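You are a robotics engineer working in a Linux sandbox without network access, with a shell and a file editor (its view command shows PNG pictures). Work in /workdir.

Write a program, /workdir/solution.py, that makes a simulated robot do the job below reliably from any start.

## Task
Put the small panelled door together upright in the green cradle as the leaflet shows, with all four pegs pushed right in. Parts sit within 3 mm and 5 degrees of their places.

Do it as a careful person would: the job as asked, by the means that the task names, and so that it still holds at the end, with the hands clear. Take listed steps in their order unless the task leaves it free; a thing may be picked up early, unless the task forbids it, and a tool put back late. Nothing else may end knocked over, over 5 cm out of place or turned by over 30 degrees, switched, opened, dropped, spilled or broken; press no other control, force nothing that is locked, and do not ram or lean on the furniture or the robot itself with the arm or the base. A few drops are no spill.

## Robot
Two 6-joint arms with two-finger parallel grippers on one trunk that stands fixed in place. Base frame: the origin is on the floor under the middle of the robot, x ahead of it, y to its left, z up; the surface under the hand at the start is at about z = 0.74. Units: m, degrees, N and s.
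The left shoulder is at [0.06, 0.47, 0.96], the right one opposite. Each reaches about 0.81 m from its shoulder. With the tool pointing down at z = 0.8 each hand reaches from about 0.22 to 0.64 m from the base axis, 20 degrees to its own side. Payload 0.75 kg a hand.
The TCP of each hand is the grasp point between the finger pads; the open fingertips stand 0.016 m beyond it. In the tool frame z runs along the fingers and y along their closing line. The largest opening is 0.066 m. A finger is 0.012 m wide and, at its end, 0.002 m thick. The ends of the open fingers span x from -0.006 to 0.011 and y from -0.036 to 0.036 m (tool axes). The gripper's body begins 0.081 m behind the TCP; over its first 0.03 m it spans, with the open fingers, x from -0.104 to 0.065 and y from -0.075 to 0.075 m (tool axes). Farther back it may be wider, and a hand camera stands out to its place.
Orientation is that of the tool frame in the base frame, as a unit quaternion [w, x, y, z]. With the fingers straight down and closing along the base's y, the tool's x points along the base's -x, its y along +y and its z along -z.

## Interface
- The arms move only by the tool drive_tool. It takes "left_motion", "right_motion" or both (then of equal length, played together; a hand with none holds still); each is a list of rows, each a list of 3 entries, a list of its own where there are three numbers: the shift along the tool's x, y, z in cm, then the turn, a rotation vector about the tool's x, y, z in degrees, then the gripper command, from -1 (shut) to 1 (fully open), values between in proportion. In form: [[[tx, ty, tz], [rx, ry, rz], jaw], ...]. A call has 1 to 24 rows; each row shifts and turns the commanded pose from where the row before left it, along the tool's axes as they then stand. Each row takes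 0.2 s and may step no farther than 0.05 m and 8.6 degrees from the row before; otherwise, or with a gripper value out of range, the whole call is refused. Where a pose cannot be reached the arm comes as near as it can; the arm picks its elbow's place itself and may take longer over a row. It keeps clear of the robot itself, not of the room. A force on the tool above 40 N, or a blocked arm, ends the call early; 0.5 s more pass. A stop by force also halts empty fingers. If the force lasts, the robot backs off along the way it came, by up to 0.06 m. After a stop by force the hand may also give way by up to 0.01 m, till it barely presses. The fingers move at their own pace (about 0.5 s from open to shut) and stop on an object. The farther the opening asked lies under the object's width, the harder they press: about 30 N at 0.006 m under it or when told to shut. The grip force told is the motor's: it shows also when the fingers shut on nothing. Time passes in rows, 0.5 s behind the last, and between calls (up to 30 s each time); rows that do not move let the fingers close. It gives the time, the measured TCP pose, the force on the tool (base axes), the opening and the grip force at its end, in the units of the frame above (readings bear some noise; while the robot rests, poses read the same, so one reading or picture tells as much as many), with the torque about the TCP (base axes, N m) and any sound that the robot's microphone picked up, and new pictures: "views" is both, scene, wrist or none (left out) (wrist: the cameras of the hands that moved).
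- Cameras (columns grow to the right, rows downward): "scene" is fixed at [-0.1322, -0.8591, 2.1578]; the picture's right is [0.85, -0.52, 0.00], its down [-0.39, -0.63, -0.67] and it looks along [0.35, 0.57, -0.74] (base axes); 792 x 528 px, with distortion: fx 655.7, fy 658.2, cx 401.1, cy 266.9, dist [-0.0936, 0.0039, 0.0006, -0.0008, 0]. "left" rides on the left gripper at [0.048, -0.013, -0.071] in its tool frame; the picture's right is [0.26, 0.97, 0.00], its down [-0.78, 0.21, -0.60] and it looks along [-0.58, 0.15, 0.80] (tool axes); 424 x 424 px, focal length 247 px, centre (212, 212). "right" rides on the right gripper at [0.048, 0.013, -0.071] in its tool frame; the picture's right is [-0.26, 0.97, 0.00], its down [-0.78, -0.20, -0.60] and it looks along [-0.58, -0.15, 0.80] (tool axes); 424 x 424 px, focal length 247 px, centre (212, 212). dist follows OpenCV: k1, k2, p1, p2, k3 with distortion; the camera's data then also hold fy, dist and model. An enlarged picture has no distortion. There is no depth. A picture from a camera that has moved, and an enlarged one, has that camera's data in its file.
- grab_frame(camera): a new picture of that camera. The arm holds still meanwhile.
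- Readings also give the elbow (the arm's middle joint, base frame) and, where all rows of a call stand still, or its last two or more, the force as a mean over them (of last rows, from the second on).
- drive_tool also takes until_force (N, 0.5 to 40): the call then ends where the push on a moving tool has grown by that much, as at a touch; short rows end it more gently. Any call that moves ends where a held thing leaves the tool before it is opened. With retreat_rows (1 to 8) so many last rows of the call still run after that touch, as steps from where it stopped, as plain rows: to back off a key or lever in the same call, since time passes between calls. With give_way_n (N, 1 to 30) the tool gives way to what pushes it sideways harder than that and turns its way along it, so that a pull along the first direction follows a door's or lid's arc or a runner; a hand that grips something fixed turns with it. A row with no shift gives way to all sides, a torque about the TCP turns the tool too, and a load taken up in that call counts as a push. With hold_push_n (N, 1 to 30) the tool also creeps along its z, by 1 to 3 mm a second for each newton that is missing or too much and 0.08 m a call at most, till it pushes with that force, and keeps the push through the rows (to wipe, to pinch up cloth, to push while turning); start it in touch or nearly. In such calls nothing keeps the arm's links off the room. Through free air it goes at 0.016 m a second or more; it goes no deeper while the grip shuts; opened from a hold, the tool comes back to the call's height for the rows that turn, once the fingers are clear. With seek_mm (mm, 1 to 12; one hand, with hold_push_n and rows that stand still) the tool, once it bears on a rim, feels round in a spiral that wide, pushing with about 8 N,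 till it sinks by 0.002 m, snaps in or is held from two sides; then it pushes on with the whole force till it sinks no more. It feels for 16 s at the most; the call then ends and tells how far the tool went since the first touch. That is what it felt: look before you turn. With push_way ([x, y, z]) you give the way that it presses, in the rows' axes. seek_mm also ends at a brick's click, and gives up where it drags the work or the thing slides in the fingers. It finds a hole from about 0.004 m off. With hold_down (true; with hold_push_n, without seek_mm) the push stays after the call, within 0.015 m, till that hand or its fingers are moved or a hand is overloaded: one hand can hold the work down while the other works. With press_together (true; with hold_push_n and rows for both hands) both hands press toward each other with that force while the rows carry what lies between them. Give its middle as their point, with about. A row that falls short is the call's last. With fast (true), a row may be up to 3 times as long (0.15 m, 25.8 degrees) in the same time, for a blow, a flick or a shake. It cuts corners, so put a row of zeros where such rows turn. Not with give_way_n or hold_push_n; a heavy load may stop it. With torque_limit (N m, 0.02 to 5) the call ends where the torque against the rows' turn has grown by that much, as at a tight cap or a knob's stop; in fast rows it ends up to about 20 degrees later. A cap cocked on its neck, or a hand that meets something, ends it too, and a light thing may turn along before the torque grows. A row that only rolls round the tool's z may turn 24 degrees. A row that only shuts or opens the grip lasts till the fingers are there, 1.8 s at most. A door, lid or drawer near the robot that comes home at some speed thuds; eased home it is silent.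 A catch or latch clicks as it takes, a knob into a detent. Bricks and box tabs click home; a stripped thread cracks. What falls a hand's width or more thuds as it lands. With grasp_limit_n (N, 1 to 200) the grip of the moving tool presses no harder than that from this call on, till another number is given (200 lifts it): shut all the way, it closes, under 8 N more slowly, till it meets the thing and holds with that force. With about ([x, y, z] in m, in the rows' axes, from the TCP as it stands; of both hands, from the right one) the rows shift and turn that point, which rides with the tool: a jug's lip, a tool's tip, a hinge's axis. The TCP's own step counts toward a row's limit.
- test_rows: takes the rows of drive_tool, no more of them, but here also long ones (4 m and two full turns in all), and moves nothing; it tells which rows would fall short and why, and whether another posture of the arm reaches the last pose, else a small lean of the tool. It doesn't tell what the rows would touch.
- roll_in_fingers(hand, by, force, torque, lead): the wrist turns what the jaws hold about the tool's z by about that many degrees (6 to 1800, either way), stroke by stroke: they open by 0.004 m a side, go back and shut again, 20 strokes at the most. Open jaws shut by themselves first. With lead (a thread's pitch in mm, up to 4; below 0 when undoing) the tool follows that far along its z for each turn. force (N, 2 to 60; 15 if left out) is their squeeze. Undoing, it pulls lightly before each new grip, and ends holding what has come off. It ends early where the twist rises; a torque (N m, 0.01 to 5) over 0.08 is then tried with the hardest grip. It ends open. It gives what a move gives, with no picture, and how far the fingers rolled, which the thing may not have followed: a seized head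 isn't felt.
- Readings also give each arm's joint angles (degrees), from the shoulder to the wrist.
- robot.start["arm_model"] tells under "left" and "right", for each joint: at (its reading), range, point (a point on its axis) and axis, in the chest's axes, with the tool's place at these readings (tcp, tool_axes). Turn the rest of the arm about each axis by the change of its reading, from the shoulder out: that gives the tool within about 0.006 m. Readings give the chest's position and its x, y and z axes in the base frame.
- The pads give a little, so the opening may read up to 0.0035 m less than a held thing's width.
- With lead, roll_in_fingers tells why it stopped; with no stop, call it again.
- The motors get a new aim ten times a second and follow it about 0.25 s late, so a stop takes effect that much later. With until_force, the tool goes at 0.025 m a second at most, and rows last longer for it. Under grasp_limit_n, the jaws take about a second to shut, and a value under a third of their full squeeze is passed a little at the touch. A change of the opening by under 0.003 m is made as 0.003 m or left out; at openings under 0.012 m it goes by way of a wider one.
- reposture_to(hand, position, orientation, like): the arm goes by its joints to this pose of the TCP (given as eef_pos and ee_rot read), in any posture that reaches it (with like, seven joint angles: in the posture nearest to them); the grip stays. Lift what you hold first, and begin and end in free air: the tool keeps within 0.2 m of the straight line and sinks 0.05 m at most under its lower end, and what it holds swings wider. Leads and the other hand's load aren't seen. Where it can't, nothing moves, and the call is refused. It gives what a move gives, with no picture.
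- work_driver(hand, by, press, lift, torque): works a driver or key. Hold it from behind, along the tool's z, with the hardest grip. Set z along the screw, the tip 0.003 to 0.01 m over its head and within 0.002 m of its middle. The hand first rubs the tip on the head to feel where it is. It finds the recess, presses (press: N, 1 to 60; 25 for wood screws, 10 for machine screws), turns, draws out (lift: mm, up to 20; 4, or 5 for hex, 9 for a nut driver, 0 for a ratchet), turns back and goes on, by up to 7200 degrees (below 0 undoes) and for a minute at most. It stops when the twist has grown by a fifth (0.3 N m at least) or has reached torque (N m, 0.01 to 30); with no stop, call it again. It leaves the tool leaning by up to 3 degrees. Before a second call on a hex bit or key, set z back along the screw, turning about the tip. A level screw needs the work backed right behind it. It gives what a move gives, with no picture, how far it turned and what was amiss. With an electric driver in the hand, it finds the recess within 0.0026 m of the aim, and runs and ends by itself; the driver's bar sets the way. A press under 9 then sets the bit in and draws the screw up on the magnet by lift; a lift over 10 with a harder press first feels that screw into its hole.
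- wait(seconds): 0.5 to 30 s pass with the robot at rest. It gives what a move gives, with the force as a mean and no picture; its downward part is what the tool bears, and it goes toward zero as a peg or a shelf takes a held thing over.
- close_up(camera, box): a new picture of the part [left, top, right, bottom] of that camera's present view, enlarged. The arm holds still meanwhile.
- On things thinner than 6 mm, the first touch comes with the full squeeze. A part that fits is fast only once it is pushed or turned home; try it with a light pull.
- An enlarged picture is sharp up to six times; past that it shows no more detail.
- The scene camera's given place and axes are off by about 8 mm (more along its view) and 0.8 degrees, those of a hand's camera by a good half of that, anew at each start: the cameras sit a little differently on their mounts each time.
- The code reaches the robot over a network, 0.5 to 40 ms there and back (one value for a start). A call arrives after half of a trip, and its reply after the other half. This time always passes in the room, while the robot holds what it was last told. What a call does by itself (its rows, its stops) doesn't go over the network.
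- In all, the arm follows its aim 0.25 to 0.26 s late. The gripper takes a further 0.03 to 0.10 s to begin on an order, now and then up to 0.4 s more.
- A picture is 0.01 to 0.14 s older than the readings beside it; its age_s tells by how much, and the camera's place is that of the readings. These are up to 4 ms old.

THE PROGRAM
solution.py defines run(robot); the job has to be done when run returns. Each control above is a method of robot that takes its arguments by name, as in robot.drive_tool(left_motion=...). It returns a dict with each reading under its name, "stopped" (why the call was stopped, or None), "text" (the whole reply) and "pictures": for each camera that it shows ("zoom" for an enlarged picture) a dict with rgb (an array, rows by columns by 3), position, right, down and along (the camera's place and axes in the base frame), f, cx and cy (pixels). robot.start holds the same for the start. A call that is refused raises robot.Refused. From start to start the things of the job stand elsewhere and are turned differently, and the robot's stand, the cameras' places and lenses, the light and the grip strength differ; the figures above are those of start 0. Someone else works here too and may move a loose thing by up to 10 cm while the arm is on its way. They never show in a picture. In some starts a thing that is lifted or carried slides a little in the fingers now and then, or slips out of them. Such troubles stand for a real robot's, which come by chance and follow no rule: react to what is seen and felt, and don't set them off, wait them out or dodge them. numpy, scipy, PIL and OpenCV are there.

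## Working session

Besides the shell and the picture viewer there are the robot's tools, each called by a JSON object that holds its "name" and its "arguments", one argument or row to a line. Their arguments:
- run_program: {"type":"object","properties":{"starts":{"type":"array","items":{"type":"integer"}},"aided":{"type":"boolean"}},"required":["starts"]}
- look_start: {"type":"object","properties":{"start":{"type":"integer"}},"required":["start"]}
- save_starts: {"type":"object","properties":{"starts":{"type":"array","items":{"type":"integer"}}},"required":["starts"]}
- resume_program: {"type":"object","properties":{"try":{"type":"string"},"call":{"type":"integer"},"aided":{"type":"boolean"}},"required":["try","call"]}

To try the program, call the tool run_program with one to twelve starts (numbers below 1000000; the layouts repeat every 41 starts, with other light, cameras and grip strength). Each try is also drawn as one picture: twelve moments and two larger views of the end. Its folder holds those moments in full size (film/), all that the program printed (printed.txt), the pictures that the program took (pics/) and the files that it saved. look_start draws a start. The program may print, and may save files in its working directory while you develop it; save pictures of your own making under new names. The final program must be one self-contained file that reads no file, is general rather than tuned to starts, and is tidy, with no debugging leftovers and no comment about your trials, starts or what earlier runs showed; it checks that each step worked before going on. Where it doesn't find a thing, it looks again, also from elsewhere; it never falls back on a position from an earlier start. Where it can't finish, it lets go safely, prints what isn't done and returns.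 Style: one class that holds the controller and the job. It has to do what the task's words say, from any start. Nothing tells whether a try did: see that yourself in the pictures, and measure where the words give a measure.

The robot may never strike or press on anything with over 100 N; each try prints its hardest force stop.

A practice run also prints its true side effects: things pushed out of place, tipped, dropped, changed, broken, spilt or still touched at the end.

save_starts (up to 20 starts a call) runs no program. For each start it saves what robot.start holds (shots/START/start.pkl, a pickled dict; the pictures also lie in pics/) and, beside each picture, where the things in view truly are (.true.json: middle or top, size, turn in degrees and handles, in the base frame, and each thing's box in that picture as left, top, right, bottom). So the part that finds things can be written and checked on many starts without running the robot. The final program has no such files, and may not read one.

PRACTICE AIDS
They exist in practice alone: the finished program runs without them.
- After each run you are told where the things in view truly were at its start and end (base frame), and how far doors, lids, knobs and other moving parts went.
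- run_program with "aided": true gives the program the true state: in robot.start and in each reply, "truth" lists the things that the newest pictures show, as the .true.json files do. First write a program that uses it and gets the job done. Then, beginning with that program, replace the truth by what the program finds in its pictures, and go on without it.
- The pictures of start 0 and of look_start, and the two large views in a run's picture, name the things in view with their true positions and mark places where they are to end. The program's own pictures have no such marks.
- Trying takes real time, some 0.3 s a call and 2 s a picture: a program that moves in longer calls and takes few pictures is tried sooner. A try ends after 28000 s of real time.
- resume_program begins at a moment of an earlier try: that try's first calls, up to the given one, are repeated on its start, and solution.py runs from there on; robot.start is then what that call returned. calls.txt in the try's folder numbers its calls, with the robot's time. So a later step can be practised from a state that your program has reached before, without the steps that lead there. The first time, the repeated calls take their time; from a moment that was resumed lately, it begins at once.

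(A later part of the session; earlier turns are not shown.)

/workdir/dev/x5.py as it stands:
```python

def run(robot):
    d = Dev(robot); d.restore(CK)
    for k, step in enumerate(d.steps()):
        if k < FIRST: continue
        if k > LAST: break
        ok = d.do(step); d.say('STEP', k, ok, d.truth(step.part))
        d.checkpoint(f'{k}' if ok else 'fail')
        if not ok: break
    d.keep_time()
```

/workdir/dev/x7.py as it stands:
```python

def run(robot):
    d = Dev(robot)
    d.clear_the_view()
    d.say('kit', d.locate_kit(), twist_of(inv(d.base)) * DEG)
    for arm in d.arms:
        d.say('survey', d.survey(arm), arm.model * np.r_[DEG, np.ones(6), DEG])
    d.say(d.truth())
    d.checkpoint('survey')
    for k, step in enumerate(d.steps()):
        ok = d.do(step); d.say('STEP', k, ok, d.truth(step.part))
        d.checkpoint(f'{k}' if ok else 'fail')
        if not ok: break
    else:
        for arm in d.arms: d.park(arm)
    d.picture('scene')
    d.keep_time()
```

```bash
                       releases=releases, side=side, mates=mates, width=width, engaged=False, repairs=4,
                       at=lambda x, y, z: lambda: seat() @ shift(x, y, z))

        def level(pose, height):
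            return shift(pose[X, 3], pose[Y, 3], height) @ turn(Z, np.degrees(np.arctan2(-pose[X, Y], pose[Y, Y])))

        def on_rail(y, z):
            return level(rail.pose @ shift(y=y), z)

        def along(part, y, z):
            """Where a point of a part lies along the bottom rail."""
            return apply(inv(rail.pose) @ part.pose, (0, y, z))[Y]

        def between_stiles():
            return on_rail((along(stiles[1], 0, 40) + along(stiles[-1], 0, 40)) / 2, 71.6)

        def across_stiles():
            right, left = (apply(stiles[side].pose, (0, 0, 205)) for side in (-1, 1))
            heading = np.degrees(np.arctan2(right[X] - left[X], left[Y] - right[Y]))
            return shift(*(left + right)[:2] / 2, 210) @ turn(Z, heading)

        def stile(side):
            return step('stile', stiles[side], self.fit_stile, lambda: on_rail(HOLE_Y * side, 36) @ turn(Z, 90 - 90 * side),
                        [shift(-28 * side, 2, 58), shift(0, 2, 49), shift()], (0, 3), side)

        def peg(name, side, height):
            return step(name, next(pegs), self.fit_peg,
                        lambda: stiles[side].pose @ turn(Z, 90 - 90 * side) @ shift(9, 0, height) @ turn(Y, -90),
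                        [shift(z=36), shift(z=24), shift()], side=side, mates=[stiles[side]])

        def dark_panel(side):
            leans = shift(y=-22.35 * side) @ turn(X, np.array([7, 10]) * side) @ shift(y=22.35 * side)
            way = [shift(-24, -20 * side, 24), shift(0, -20 * side, 14), shift(0, -20 * side, 0.4),
                   shift(0, -4 * side, 0.4) @ leans[0], shift(z=0.2) @ leans[1]]
            return step('dark panel', dark[side], self.fit_dark_panel,
                        lambda: on_rail(along(stiles[side], -31.6, 40), 71.5), way, (0,), side, [stiles[side]], 44.7)

        def light_panel(side):
            def seat():
                return on_rail((along(muntin, 6 * side, 140) + along(dark[side], -22.35 * side, 140)) / 2, 71.5)
            return step('light panel', light[side], self.fit_light_panel, seat,
                        [shift(-24, 0, 160), shift(z=152), shift(z=70), shift()], (5, 7, 12, 18, 23, 27, 31), side,
                        [muntin, dark[side]], 44.7)

        slant = turn(X, 3.5)
        return [step('bottom rail', rail, self.fit_bottom_rail, lambda: level(cradle.pose, 36),
                     [shift(-28, 0, 40), shift(-2.5, 0, 24), shift()], (2, 4, 6, 12, 17, 21)),
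                stile(-1), stile(1), peg('lower peg', -1, 22), peg('lower peg', 1, 22),
                step('muntin', muntin, self.fit_muntin, between_stiles, [shift(-28, 0, 24), shift(z=14), shift()], (0, 2)),
                dark_panel(-1), dark_panel(1), light_panel(-1), light_panel(1),
                step('top rail', top, self.fit_top_rail, across_stiles,
                     [shift(-28, 3, 58) @ slant, shift(0, 3, 49) @ slant, shift()], (0, 3), mates=list(stiles.values())),
                peg('upper peg', -1, 192), peg('upper peg', 1, 192)]

    def offset(self, step):
        """How a part's middle is shifted and turned from its place, in the axes of that place."""
        middle = shift(*step.part.shape.middle)
        return twist_of(inv(step.seat() @ middle) @ step.part.pose @ middle)

    def is_within(self, step, limits):
        part = step.part
        return not part.arm and not part.lost and abs(self.offset(step) / limits[part.kind]).max() < 1

    def take_stock(self, step, again):
        """Finds out where a step's part is, and whether it is in its joint already."""
        part = step.part
        for arm in self.arms:
            if not arm.part and not arm.jaw:
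                self.let_go(arm)
        if part.lost or not part.arm and (again or part.fitted) and not self.examine(part, mates=step.mates):
            self.find(part, step.seat())
        twins = (self.flips(part)[:, None] @ self.spins(part)).reshape(-1, 4, 4)
        self.relabel(part, twins[norm(twist_of(inv(step.seat()) @ part.pose @ twins)[:, 3:]).argmin()])
        part.fitted = step.engaged = self.is_within(step, ENGAGED)

    def attempt(self, step, number):
        """Tries once to bring a part home from wherever it is; the third try may pull it out of its joint again."""
        part, self.mates = step.part, step.mates
        self.take_stock(step, number)
        if self.is_within(step, HOME):
            return
        plan = self.plan(step, min(number, 3))
        self.fetch(step, plan)
        arm = part.arm
        if plan.twin is None:
            self.put_down(arm)
            raise Setback(f'the {part.kind} lies badly for fitting')
        ensure(step.engaged or self.move(arm, self.joints(arm, step.seat() @ step.way[0] @ inv(arm.grip))),
               f'there is no way to carry the {part.kind}')
        try:
            step.fit(arm, step, plan.lift)
        except Setback:
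            if arm.part and step.engaged and number < 2:
                self.let_go(arm)
            elif arm.part:
                self.withdraw(arm, step)
            raise
        self.let_go(arm)
        part.fitted = self.touched = True
        self.place_part(part, step.seat(), 2 * PLAY[part.kind])
        ensure(self.sees(self.other(arm), [part, *step.mates], self.spots) and self.is_within(step, HOME),
               f'the {part.kind} did not settle in its place')

    def do(self, step, attempts):
        """Tries a step several times and ends with empty hands; tells whether it is done."""
        for number in range(attempts):
            try:
                self.attempt(step, number)
                return True
            except Setback as trouble:
                print(f'{step.name}: {trouble}')
        self.empty_hands()
        return False

    def empty_hands(self):
        for arm, _ in itertools.product(self.arms, range(3)):
            with contextlib.suppress(Setback):
                if arm.part:
                    self.put_down(arm)
                elif not arm.jaw:
                    self.let_go(arm)

    def repair(self, steps):
        """Looks again at parts that seem to have left their places, and puts them back."""
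        for step in steps:
            if step.repairs and not self.is_within(step, HOME):
                step.repairs -= 1
                self.do(step, 2)

    def assemble(self, steps):
        for number, step in enumerate(steps):
            for _ in range(3):
                self.repair(steps[:number])
                if self.do(step, 5):
                    break
            else:
                return
        for _ in range(3):
            for step in steps[::-1]:
                if step.part.kind == 'peg':
                    self.suspect(step.part)
                    self.examine(step.part, mates=step.mates)
            if all(self.is_within(step, HOME) for step in steps):
                return
            self.repair(steps[::-1])

    def work(self):
        """Does the whole job, leaves the hands empty and clear, and says how it went."""
        try:
            self.clear_the_view()
            ensure(self.locate_kit(), 'the kit is nowhere to be seen')
            views = [view for arm in self.arms for view in self.survey(arm)]
            panels = [part for part in self.parts if part.kind == 'panel']
            steps = self.steps(sorted(panels, key=lambda part: self.shade(part, views)))
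        except Setback as trouble:
            print(f'Nothing is done: {trouble}.')
            return
        self.assemble(steps)
        for arm in self.arms:
            with contextlib.suppress(Setback):
                self.park(arm)
        missing = [step.name for step in steps if not self.is_within(step, HOME)]
        print('Not in place: ' + ', '.join(missing) + '.' if missing else 'The door is together and pegged.')


def run(robot):
    DoorBuilder(robot).work()
E
python3 - <<'E'
from sub import sub
sub('d_ctl.py','HANDOVER_COST = 2.0\n','HANDOVER_COST, DETOUR_COST = 2.0, 40.0\nSURE_MARGIN = 40.0\n')
sub('d_ctl.py','self.base, self.touched = np.eye(4), False\n','self.base, self.touched, self.mates, self.spots = np.eye(4), False, (), ()\n')
E
./mk.sh
```

```text
1957 sol.py
```

```bash
cd /workdir/dev; ls -la . src; cat mk.sh; cat go.sh; wc -l src/* tail.py x5.py x7.py t_mock.py
```

```text
.:
total 123856
drwxr-xr-x 4 agent agent      4096 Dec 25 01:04 .
drwxr-xr-x 7 agent agent      4096 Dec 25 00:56 ..
-rw-r--r-- 1 agent agent 126412381 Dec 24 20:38 ba.pk
-rw-r--r-- 1 agent agent      3031 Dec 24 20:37 ba.py
-rw-r--r-- 1 agent agent      4663 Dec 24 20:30 base.py
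-rw-r--r-- 1 agent agent     52369 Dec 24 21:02 cal.pk
-rw-r--r-- 1 agent agent      1339 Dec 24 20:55 cal1.py
-rw-r--r-- 1 agent agent      8491 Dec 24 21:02 cal1.txt
-rw-r--r-- 1 agent agent      1782 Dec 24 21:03 cal2.py
-rw-r--r-- 1 agent agent      1173 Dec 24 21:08 cal3.py
-rw-r--r-- 1 agent agent       921 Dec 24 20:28 e1.py
-rw-r--r-- 1 agent agent       462 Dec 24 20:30 e2.py
-rw-r--r-- 1 agent agent      1918 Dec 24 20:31 e3.py
-rw-r--r-- 1 agent agent       797 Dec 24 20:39 e4.py
-rw-r--r-- 1 agent agent      1011 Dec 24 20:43 e5.py
-rw-r--r-- 1 agent agent      2533 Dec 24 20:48 e6.py
-rw-r--r-- 1 agent agent      3251 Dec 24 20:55 fb.py
-rwxr-xr-x 1 agent agent       143 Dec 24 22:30 go.sh
-rw-r--r-- 1 agent agent       789 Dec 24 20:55 he.pk
-rw-r--r-- 1 agent agent      1062 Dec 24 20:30 kin.py
-rw-r--r-- 1 agent agent      2744 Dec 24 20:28 lib0.py
-rw-r--r-- 1 agent agent       857 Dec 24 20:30 look.py
-rw-r--r-- 1 agent agent      4481 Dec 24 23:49 m1.txt
-rw-r--r-- 1 agent agent      4445 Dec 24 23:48 m2.txt
-rwxr-xr-x 1 agent agent       227 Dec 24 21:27 mk.sh
-rw-r--r-- 1 agent agent      2001 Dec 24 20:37 model0.py
-rw-r--r-- 1 agent agent       776 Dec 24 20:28 mont.py
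-rw-r--r-- 1 agent agent      1535 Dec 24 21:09 params.pk
-rw-r--r-- 1 agent agent      1229 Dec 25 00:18 scan.py
-rw-r--r-- 1 agent agent    108865 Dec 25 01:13 sol.py
drwxr-xr-x 2 agent agent      4096 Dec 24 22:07 src
drwxr-xr-x 2 agent agent      4096 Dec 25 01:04 src_025
-rw-r--r-- 1 agent agent       316 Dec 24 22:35 stack.py
-rw-r--r-- 1 agent agent       171 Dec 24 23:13 sub.py
-rw-r--r-- 1 agent agent       435 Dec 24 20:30 t1.py
-rw-r--r-- 1 agent agent       725 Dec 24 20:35 t2.py
-rw-r--r-- 1 agent agent       493 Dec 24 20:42 t3.py
-rw-r--r-- 1 agent agent       730 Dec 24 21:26 t_board.py
-rw-r--r-- 1 agent agent       863 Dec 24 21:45 t_fit.py
-rw-r--r-- 1 agent agent       534 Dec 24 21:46 t_fit2.py
-rw-r--r-- 1 agent agent      3465 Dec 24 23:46 t_mock.py
-rw-r--r-- 1 agent agent      1284 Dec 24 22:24 t_peg.py
-rw-r--r-- 1 agent agent      2354 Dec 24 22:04 t_plan.py
-rw-r--r-- 1 agent agent       849 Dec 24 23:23 t_route.py
-rw-r--r-- 1 agent agent      1512 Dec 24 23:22 t_route2.py
-rw-r--r-- 1 agent agent       572 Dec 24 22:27 t_slack.py
-rw-r--r-- 1 agent agent      2801 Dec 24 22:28 t_slack2.py
-rw-r--r-- 1 agent agent      1403 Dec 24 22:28 t_slack3.py
-rw-r--r-- 1 agent agent      7163 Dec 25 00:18 tail.py
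-rw-r--r-- 1 agent agent      7674 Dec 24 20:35 vis0.py
-rw-r--r-- 1 agent agent      1474 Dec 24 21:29 x1.py
-rw-r--r-- 1 agent agent      1486 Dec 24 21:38 x2.py
-rw-r--r-- 1 agent agent       495 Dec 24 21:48 x3.py
-rw-r--r-- 1 agent agent      1569 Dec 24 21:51 x4.py
-rw-r--r-- 1 agent agent       306 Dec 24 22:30 x5.py
-rw-r--r-- 1 agent agent       776 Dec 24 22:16 x6.py
-rw-r--r-- 1 agent agent       541 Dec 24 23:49 x7.py

src:
total 132
drwxr-xr-x 2 agent agent  4096 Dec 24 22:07 .
drwxr-xr-x 4 agent agent  4096 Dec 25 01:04 ..
-rw-r--r-- 1 agent agent  9520 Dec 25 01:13 a_geo.py
-rw-r--r-- 1 agent agent  9153 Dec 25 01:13 b_kit.py
-rw-r--r-- 1 agent agent  6978 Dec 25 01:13 c_vis.py
-rw-r--r-- 1 agent agent 18459 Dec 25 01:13 d_ctl.py
-rw-r--r-- 1 agent agent 18298 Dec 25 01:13 e_see.py
-rw-r--r-- 1 agent agent 10408 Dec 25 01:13 f_start.py
-rw-r--r-- 1 agent agent  9965 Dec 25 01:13 g_plan.py
-rw-r--r-- 1 agent agent 11209 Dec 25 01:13 h_hand.py
-rw-r--r-- 1 agent agent 14875 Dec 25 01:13 i_job.py
#!/bin/bash
cd /workdir/dev
cat src/*.py > sol.py
if [ -n "$1" ]; then cat sol.py tail.py $1.py > ../solution.py; else cp sol.py ../solution.py; fi
python3 -c "import ast;ast.parse(open('../solution.py').read())"; wc -l sol.py
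#!/bin/bash
# go.sh xN checkpoint first last
cd /workdir/dev; ./mk.sh $1
echo "CK, FIRST, LAST = '/workdir/runs/$2', $3, $4" >> ../solution.py
   222 src/a_geo.py
   150 src/b_kit.py
   122 src/c_vis.py
   338 src/d_ctl.py
   304 src/e_see.py
   176 src/f_start.py
   150 src/g_plan.py
   206 src/h_hand.py
   289 src/i_job.py
   117 tail.py
    10 x5.py
    17 x7.py
    53 t_mock.py
  2154 total
```

```bash
cd /workdir/dev; cat src/a_geo.py src/b_kit.py
```

```text
"""Puts the panelled door together in its cradle.

Lengths are in mm, joint angles in degrees and twists in mm and radians. Unless a name says
otherwise, a pose is a 4 x 4 matrix in the frame of the kit's board: the origin lies on the board
under the middle of the cradle, x points away from the robot, y to its left and z up.
"""
import contextlib
import itertools
from types import SimpleNamespace as Bag

import cv2
import numpy as np
from scipy.spatial.transform import Rotation

X, Y, Z = 0, 1, 2
ORIGIN = np.zeros(3)


class Setback(Exception):
    """A step went wrong; the message says how."""


def ensure(condition, trouble):
    if not condition:
        raise Setback(trouble)


# ---------------------------------------------------------------- poses

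def pose_of(rotation, position):
    rotation, position = np.asarray(rotation, float), np.asarray(position, float)
    pose = np.zeros(np.broadcast_shapes(rotation.shape[:-2], position.shape[:-1]) + (4, 4))
    pose[..., :3, :3], pose[..., :3, 3], pose[..., 3, 3] = rotation, position, 1
    return pose


def shift(x=0.0, y=0.0, z=0.0):
    return pose_of(np.eye(3), np.stack(np.broadcast_arrays(x, y, z), -1))


def turn(axis, degrees):
    angle = np.radians(degrees)
    pose = np.tile(np.eye(4), np.shape(angle) + (1, 1))
    i, j = (axis + 1) % 3, (axis + 2) % 3
    pose[..., i, i] = pose[..., j, j] = np.cos(angle)
    pose[..., j, i], pose[..., i, j] = np.sin(angle), -np.sin(angle)
    return pose


def inv(pose):
    back = np.swapaxes(pose[..., :3, :3], -1, -2)
    return pose_of(back, -(back @ pose[..., :3, 3:])[..., 0])


def apply(pose, points):
    """Moves points (..., 3); a stack of poses gives a stack of results."""
    points = np.asarray(points, float)
    moved = points.reshape(-1, 3) @ np.swapaxes(pose[..., :3, :3], -1, -2) + pose[..., None, :3, 3]
    return moved.reshape(pose.shape[:-2] + points.shape)


def motion(twist):
    twist = np.asarray(twist, float)
    rotation = Rotation.from_rotvec(twist[..., 3:].reshape(-1, 3)).as_matrix()
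    return pose_of(rotation.reshape(twist.shape[:-1] + (3, 3)), twist[..., :3])


def twist_of(pose):
    vector = Rotation.from_matrix(pose[..., :3, :3].reshape(-1, 3, 3)).as_rotvec()
    return np.concatenate([pose[..., :3, 3], vector.reshape(pose.shape[:-2] + (3,))], -1)


def six(mm, degrees):
    """A twist from lengths and angles, each given as one number or as three."""
    return np.concatenate([np.broadcast_to(mm, 3), np.radians(np.broadcast_to(degrees, 3))])


def adjoint(pose):
    """Carries a twist from the frame of the pose to the frame in which the pose is given."""
    rotation = pose[:3, :3]
    return np.block([[rotation, np.cross(pose[:3, 3], rotation.T).T], [np.zeros((3, 3)), rotation]])


def norm(vectors):
    return np.linalg.norm(vectors, axis=-1)


def unit(vectors):
    return vectors / (norm(vectors)[..., None] + 1e-12)


def grid(*axes):
    return np.array(list(itertools.product(*axes)), float).T


# ---------------------------------------------------------------- convex blocks of eight corners

def box(x0, x1, y0, y1, z0, z1):
    return grid((x0, x1), (y0, y1), (z0, z1)).T


def face_normals(blocks):
    a, b, c, d = np.array([[0, 1, 3, 2], [4, 5, 7, 6], [0, 1, 5, 4], [2, 3, 7, 6], [0, 2, 6, 4], [1, 3, 7, 5]]).T
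    normals = unit(np.cross(blocks[:, c] - blocks[:, a], blocks[:, d] - blocks[:, b]))
    outward = (blocks[:, a] + blocks[:, c]) / 2 - blocks.mean(1, keepdims=True)
    return normals * np.sign((normals * outward).sum(-1, keepdims=True))


def separation(first, second, axes):
    """The distance between paired blocks along the best of their given axes; below 0 they overlap."""
    a, b = (np.ascontiguousarray((blocks @ axes.transpose(0, 2, 1)).transpose(1, 0, 2)) for blocks in (first, second))
    return np.maximum(a.min(0) - b.max(0), b.min(0) - a.max(0)).max(1)


def clearance(moving, fixed, enough):
    """For each set of moving blocks (n, m, 8, 3), the gap to the fixed ones, between 0 and enough."""
    corners = np.ascontiguousarray(moving.transpose(2, 3, 0, 1))
    low, high = corners.min(0)[..., None], corners.max(0)[..., None]
    rough = np.maximum(low - fixed.max(1).T[:, None, None], fixed.min(1).T[:, None, None] - high).max(0)
    gaps = np.full(len(moving), float(enough))
    n, m, k = np.nonzero(rough < enough)
    order = np.argsort(rough[n, m, k])
    for some in np.array_split(order, len(order) // 1500 + 1):
        some = some[np.maximum(rough[n[some], m[some], k[some]], 0) < gaps[n[some]]]
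        first, second = moving[n[some], m[some]], fixed[k[some]]
        gap = separation(first, second, np.concatenate([face_normals(first), face_normals(second)], 1))
        close = gap < gaps[n[some]]
        first, second = first[close], second[close]
        edges = [blocks[:, [1, 3, 5, 7, 2, 4]] - blocks[:, [0, 2, 4, 6, 0, 0]] for blocks in (first, second)]
        crossed = unit(np.cross(edges[0][:, :, None], edges[1][:, None, [0, 4, 5]]).reshape(-1, 18, 3) + 1e-6)
        gap[close] = np.maximum(gap[close], separation(first, second, crossed))
        np.minimum.at(gaps, n[some], np.maximum(gap, 0))
    return gaps


def hidden(eye, points, blocks, grown=-0.03):
    """Tells for each point whether a block stands between it and the eye."""
    result = np.zeros(len(points), bool)
    rays = (points - eye).astype(np.float32)
    centres = blocks.mean(1) - eye
    radii = norm(blocks - blocks.mean(1, keepdims=True)).max(1) + abs(grown)
    along = unit(rays) @ centres.T
    ray, block = np.nonzero((norm(centres) ** 2 - along ** 2 < radii ** 2) & (along > -radii))
    normals = face_normals(blocks)
    room = ((blocks - eye) @ normals.transpose(0, 2, 1)).max(1) + grown
    slope = np.einsum('nfi,ni->nf', normals[block], rays[ray]) + 1e-9
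    reach = room[block] / slope
    enter = np.where(slope < 0, reach, 0).max(1, initial=0)
    leave = np.where(slope > 0, reach, 1).min(1, initial=1)
    result[ray[enter < leave]] = True
    return result


# ---------------------------------------------------------------- the arms

UPPER_ARM, FOREARM, HAND, CRANK = 305.9, 300.0, 199.7, 11.31
JOINT_LOW = np.array([-120, -70, CRANK + 13, -168, 12, -170])
JOINT_HIGH = np.array([120, 67, 150, 168, 116, 170])
JOINT_LEVER = np.array([11.0, 11.0, 8.0, 4.0, 4.0, 2.5])
FULL_OPENING = 66.0
FINGERTIP = np.array([2.5, 0.0, 16.0])


def links(q):
    """The frames after each of the six joints, from the shoulder; the last one is the tool's."""
    q = np.moveaxis(np.asarray(q, float), -1, 0)
    steps = [turn(Z, q[0]), turn(Y, q[1] + CRANK), shift(z=UPPER_ARM) @ turn(Y, q[2] - CRANK),
             shift(z=FOREARM) @ turn(Z, q[3]), turn(Y, q[4]), turn(Z, q[5]) @ shift(z=HAND)]
    return np.stack(list(itertools.accumulate(steps, np.matmul)), -3)


def forward(q):
    return links(q)[..., 5, :, :]


def inverse(tool):
    """The joint angles for tool poses given from the shoulder; out of reach the elbow is straight."""
    wrist = tool[..., :3, 3] - HAND * tool[..., :3, 2]
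    bend = np.arccos(np.clip((norm(wrist) ** 2 - UPPER_ARM ** 2 - FOREARM ** 2) / (2 * UPPER_ARM * FOREARM), -1, 1))
    lean = (np.arctan2(norm(wrist[..., :2]), wrist[..., 2])
            - np.arctan2(FOREARM * np.sin(bend), UPPER_ARM + FOREARM * np.cos(bend)))
    waist = np.arctan2(wrist[..., 1], wrist[..., 0])
    rest = inv(turn(Z, np.degrees(waist)) @ turn(Y, np.degrees(lean + bend))) @ tool
    q = [waist, lean, bend, np.arctan2(rest[..., 1, 2], rest[..., 0, 2]),
         np.arccos(np.clip(rest[..., 2, 2], -1, 1)), np.arctan2(rest[..., 2, 1], -rest[..., 2, 0])]
    return np.degrees(np.stack(q, -1)) + [0, -CRANK, CRANK, 0, 0, 0]


def jacobian(q, point=ORIGIN):
    """The twist of a point of the hand (by default the TCP) per degree of each joint."""
    frames = links(q)
    axes = np.stack([frames[..., joint, :3, axis] for joint, axis in enumerate((Z, Y, Y, Z, Y, Z))], -2)
    place = apply(frames[..., 5, :, :], point)
    speeds = np.cross(axes, place[..., None, :] - frames[..., :3, 3])
    return np.radians(np.swapaxes(np.concatenate([speeds, axes], -1), -1, -2))


def gravity(q, load=0.0):
    """The torques in N m that the links' weights and a load in kg put on the joints."""
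    hand = -9.81e-3 * np.degrees(0.65 * jacobian(q, [-10, 0, -100]) + load * jacobian(q))[..., Z, :]
    upper, fore = np.sin(np.radians(q[..., 1] + CRANK)), np.sin(np.radians(q[..., 1] + q[..., 2]))
    hand[..., 1] += 3.8 * upper + 1.32 * fore
    hand[..., 2] += 1.32 * fore
    return hand


def hand_blocks(side, opening):
    """The hand in its tool frame: the two fingers first, then the body and the camera."""
    finger = np.array([[-26, 3, -50], [-2.5, 0, 16.3], [-15, 30, -50], [-2.5, 2, 16.3],
                       [31, 3, -50], [7.5, 0, 16.3], [21, 30, -50], [7.5, 2, 16.3]]) + [0, opening / 2, 0]
    root, lens = box(-26, 31, opening / 2 - 8, opening / 2 + 30, -72, -50), -13 * side
    return np.array([finger, finger * [1, -1, 1], root, root * [1, -1, 1],
                     box(-22, 22, -76, 76, -101, -70), box(-34, 34, -76, 76, -102, -88),
                     box(-31, 31, -31, 31, -228, -100), box(-106, -54, -24, 24, -145, -104),
                     box(-56, -28, -22, 22, -139, -118), box(36, 68, lens - 25, lens + 25, -112, -64)])


def camera_mount(side):
    axes = np.array([[0.256 * side, 0.9666, 0], [-0.776, 0.205 * side, -0.5965], [-0.5765, 0.1535 * side, 0.8026]])
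    return pose_of(Rotation.from_matrix(axes.T).as_matrix(), [48, -13 * side, -71])


# ---------------------------------------------------------------- the kit

def ring(centre, axis, radius):
    angles = np.linspace(0, 2 * np.pi, 17)
    points = np.tile(np.array(centre, float), (17, 1))
    points[:, (axis + 1) % 3] += radius * np.cos(angles)
    points[:, (axis + 2) % 3] += radius * np.sin(angles)
    return np.stack([points[:-1], points[1:]], 1)


def shape_of(edges, blocks, hull, rods=(), doubt=0.1):
    """Edges to be seen, solid blocks that hide them, a simpler hull to keep clear of, and the edges' doubt."""
    low, high = hull.min((0, 1)), hull.max((0, 1))
    return Bag(edges=np.array(edges), blocks=np.array(blocks), hull=hull, rods=rods, doubt=doubt,
               middle=(low + high) / 2, size=high - low, axis=np.eye(3)[np.argmax(high - low)])


def joinery(boxes, cuts=(), holes=(), hull=None, doubt=0.06):
    """A shape made of boxes less cuts, with the mouths of its peg holes."""
    boxes, cuts = (np.array(item, float).reshape(-1, 3, 2) for item in (boxes, cuts))
    ticks = [np.unique(np.concatenate([boxes, cuts])[:, axis]) for axis in range(3)]
    middles = np.stack(np.meshgrid(*[(t[1:] + t[:-1]) / 2 for t in ticks], indexing='ij'), -1)[..., None, :]
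    in_box, in_cut = (((middles > b[:, :, 0]) & (middles < b[:, :, 1])).all(-1).any(-1) for b in (boxes, cuts))
    solid = in_box & ~in_cut
    edges = [edge for centre in holes for edge in ring(centre, X, HOLE_RADIUS)]
    for axis in range(3):
        i, j = (axis + 1) % 3, (axis + 2) % 3
        cells = np.pad(solid.transpose(i, j, axis), 1).astype(int)
        around = cells[1:, 1:] + cells[1:, :-1] + cells[:-1, 1:] + cells[:-1, :-1]
        for count in (1, 3):
            change = np.diff((around == count).astype(int), axis=2)
            for (a, b, start), (_, _, end) in zip(np.argwhere(change == 1), np.argwhere(change == -1)):
                edge = np.zeros((2, 3))
                edge[:, i], edge[:, j], edge[:, axis] = ticks[i][a], ticks[j][b], ticks[axis][[start, end]]
                edges.append(edge)
    blocks, uncovered = [], solid.copy()
    for low in np.argwhere(solid):
        if uncovered[tuple(low)]:
            high = low + 1
            for axis in (Z, Y, X):
                while (high[axis] < solid.shape[axis]
                       and solid[tuple(map(slice, low, high + np.eye(3, dtype=int)[axis]))].all()):
                    high[axis] += 1
            uncovered[tuple(map(slice, low, high))] = False
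            blocks.append(box(*[ticks[axis][end[axis]] for axis in range(3) for end in (low, high)]))
    hull = np.array([box(*item.ravel()) for item in (boxes if hull is None else np.array(hull))])
    return shape_of(edges, blocks, hull, doubt=doubt)


def turned(rods, rings):
    """A shape turned about z: rods are (from, to, radius) and rings are (height, radius)."""
    cores = np.array([box(-0.9 * r, 0.9 * r, -0.37 * r, 0.37 * r, low, high) for low, high, r in rods])
    return shape_of(np.concatenate([ring((0, 0, z), Z, r) for z, r in rings]),
                    apply(turn(Z, np.arange(0, 180, 45)), cores).reshape(-1, 8, 3),
                    np.array([box(-r, r, -r, r, low, high) for low, high, r in rods]), rods)


def rail(height, groove):
    return joinery([(-10, 10, -88.6, 88.6, 0, height), (-3.45, 3.45, -125, 125, 0, height)],
                   [(-3.85, 3.85, -98, 98, *groove)],
                   [(x, y, height / 2) for x in (-3.45, 3.45) for y in (-HOLE_Y, HOLE_Y)])


def grips(kind, axis, width, xs, ys, zs):
    """Tool poses in a part's frame with the fingertips at given spots, closing along an axis.

    A grip costs more the less of the pads it uses and the less room it leaves the part to slide down.
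    """
    x, y, z, angle, flip = grid(xs, ys, zs, np.arange(0, 360, 7.5), (0, 180))
    across = (turn(Z, 90), np.eye(4), turn(X, 90))[axis]
    tools = shift(x, y, z) @ turn(axis, angle) @ across @ turn(Z, flip) @ shift(*-FINGERTIP)
    hull = SHAPES[kind].hull
    pad = grid(np.arange(-2, 8, 1.5), [width / 2 - 0.3], np.arange(15.5, 5, -1.5)).T
    pad = apply(tools, pad)[:, :, None]
    covered = ((pad > hull.min(1)) & (pad < hull.max(1))).all(-1).any(-1).sum(-1)
    usable = (covered >= 8) & (clearance(apply(tools, hand_blocks(0, width)[2:]), hull, 8) >= 8)
    shallow = np.maximum(0, 1 - (hull[..., Z].max() - z[usable]) / 19.5)
    return Bag(tools=tools[usable], width=width, costs=12 / covered[usable] + 8 * shallow)


def lying(shape):
    """The pose in which a shape lies along x with its middle at the origin, on its broad side."""
    along = turn(Y, 97 if shape.rods else 90) if shape.axis[Z] else turn(Z, 90) @ turn(Y, 90)
    return along @ shift(*-shape.middle)


HOLE_Y, HOLE_RADIUS = 107.0, 4.85
SHAPES = {
    'board': joinery([(-210, 109.5, -389.5, 389.5, -18, 0), (17, 63, 177, 381, 0, 34.6),
                      (-46, 66, -350, -190, 0, 24.5), (-105.4, -75, 169.4, 351, 0, 15.8),
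                      (-49.7, -35.5, -102, 102, 0, 8), (-25, 25, 145.5, 160, 0, 8), (-25, 25, -160, -145.5, 0, 8)],
                     doubt=0.3),
    'cradle': joinery([(-35, 35, -145, 145, 0, 45), (10.45, 35, -145, 145, 0, 75)],
                      [(-10.45, 10.45, -125.5, 125.5, 36, 80)]),
    'bottom rail': rail(44, (35, 45)),
    'top rail': rail(36, (-1, 9)),
    'stile': joinery([(-10, 10, -17.9, 17.9, 0, 209.9)],
                     [(-3.85, 3.85, -20, 20, 173.5, 211), (-3.85, 3.85, -20, 20, -1, 44.5),
                      (-3.85, 3.85, -20, -8.9, -1, 211)], [(x, 0, z) for x in (-10, 10) for z in (22, 192)]),
    'muntin': joinery([(-10, -3.85, -15, 15, 8.4, 137.4), (3.85, 10, -15, 15, 8.4, 137.4),
                       (-3.5, 3.5, -6, 6, 0, 145.8), (-3.85, 3.85, -6, 6, 8.4, 137.4)],
                      hull=[(-10, 10, -15, 15, 8.4, 137.4), (-3.5, 3.5, -6, 6, 0, 145.8)]),
    'panel': joinery([(-3.2, 3.2, -22.35, 22.35, 0, 145.9)], doubt=0.15),
    'peg': turned([(2, 19, 4), (19, 30, 7)], [(0, 2.4), (19, 7), (30, 7), (31, 6)]),
}
WEIGHTS = {'bottom rail': 0.11, 'top rail': 0.09, 'stile': 0.075, 'muntin': 0.045, 'panel': 0.03, 'peg': 0.002}

# The board's racks, and where parts are first looked for on it.
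KIT_PLACES = [('cradle', 0, 0), ('bottom rail', -100, 0), ('top rail', -165, 0), ('stile', 40, 350), ('stile', 40, 275),
              ('muntin', 40, 205), *[('panel', x, y) for x in (-30, 50) for y in (-225, -315)],
              *[('peg', -90, y) for y in (335, 285, 235, 185)]]
SEARCH_SPOTS = np.array([(-90, y, 30) for y in (0, 150, -150, 310, -310)]
                        + [(110, y, 50) for y in (0, 200, -200)] + [(0, y, 30) for y in (460, -460)], float)

# What stands around the board: the table, a wall, the leaflet, and other things at the table's far end.
ROOM = np.array([box(-270, 600, -1500, 700, -200, -19), box(-900, 600, 625, 900, -200, 900),
                 box(185, 400, -260, 300, -19, 290), box(-270, 600, -1500, -560, -19, 50)])

# How far a part in the door may move when the door is touched, and when it is pushed itself.
PLAY = {'bottom rail': six((0.25, 0.3, 0.03), (0.02, 0.1, 0.08)), 'top rail': six((0.7, 0.7, 0.3), (0.1, 0.3, 0.3)),
        'stile': six((0.25, 0.3, 0.05), (0.25, 0.25, 0.4)), 'muntin': six((0.2, 0.4, 0.05), (0.15, 0.2, 0.5)),
        'panel': six((0.3, 0.5, 0.05), (0.15, 0.2, 0.5)), 'peg': six(0.5, (1, 1, 0))}
UPSET = {'bottom rail': six((1, 1, 4), (1.5, 2, 0.5)), 'top rail': six((2, 2, 4), (1.5, 1, 1)),
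         'stile': six((0.5, 1, 2), (2, 1.2, 1)), 'muntin': six((0.5, 4, 1.5), (1.5, 2, 1)),
         'panel': six((1, 5, 2), (2, 2, 3)), 'peg': six((0.7, 0.7, 5), (3, 3, 0))}

# How near to its place a part's middle must be to be home, and to be in its joint at all.
HOME = {'bottom rail': six((2, 2, 1.8), (1, 3, 1)), 'top rail': six((2.5, 2.5, 1.8), (1, 3, 2)),
        'stile': six((2.8, 2.2, 2), (1.5, 2, 3)), 'muntin': six((2.5, 2.3, 2), (2, 3, 4)),
        'panel': six((2.5, 2.3, 2), (2, 3, 4)), 'peg': six((3.5, 3.5, 1.8), (12, 12, 180))}
ENGAGED = {'bottom rail': six((5, 6, 12), (4, 12, 3)), 'top rail': six((5, 6, 14), (5, 8, 3)),
           'stile': six((6, 8, 30), (5, 5, 5)), 'muntin': six((5, 25, 6), (6, 5, 8)),
           'panel': six((6, 9, 14), (5, 5, 15)), 'peg': six((5, 5, 15), (20, 20, 180))}

ALONG_RAIL = (-45, -30, -15, 0, 15, 30, 45)
GRIPS = {
    'bottom rail': [grips('bottom rail', X, 20, [0], ALONG_RAIL, (12, 24, 36, 39)),
                    grips('bottom rail', Z, 44, (-5, 5), (-30, 0, 30), [22])],
    'top rail': [grips('top rail', X, 20, [0], ALONG_RAIL, (9, 16, 27)),
                 grips('top rail', Z, 36, (-5, 5), (-30, 0, 30), [18])],
    'stile': [grips('stile', X, 20, [0], (-8, 0, 8), range(55, 175, 20)),
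              grips('stile', Y, 35.8, (-8, -3, 3, 8), [0], range(55, 175, 20))],
    'muntin': [grips('muntin', X, 20, [0], [0], range(45, 135, 20)),
               grips('muntin', Y, 30, (-8, -3, 3, 8), [0], range(45, 135, 20))],
    'panel': [grips('panel', X, 6.5, [0], (-10, 0, 10), (45, 65, 85, 105, 125, 138)),
              grips('panel', Y, 44.7, (-5, -3, -1, 0, 1, 3, 5), [0], (45, 73, 100, 126, 143, 145))],
    'peg': [grips('peg', Y, 14, (-2, 0, 2), [0], (22.5, 24.5))],
}
```

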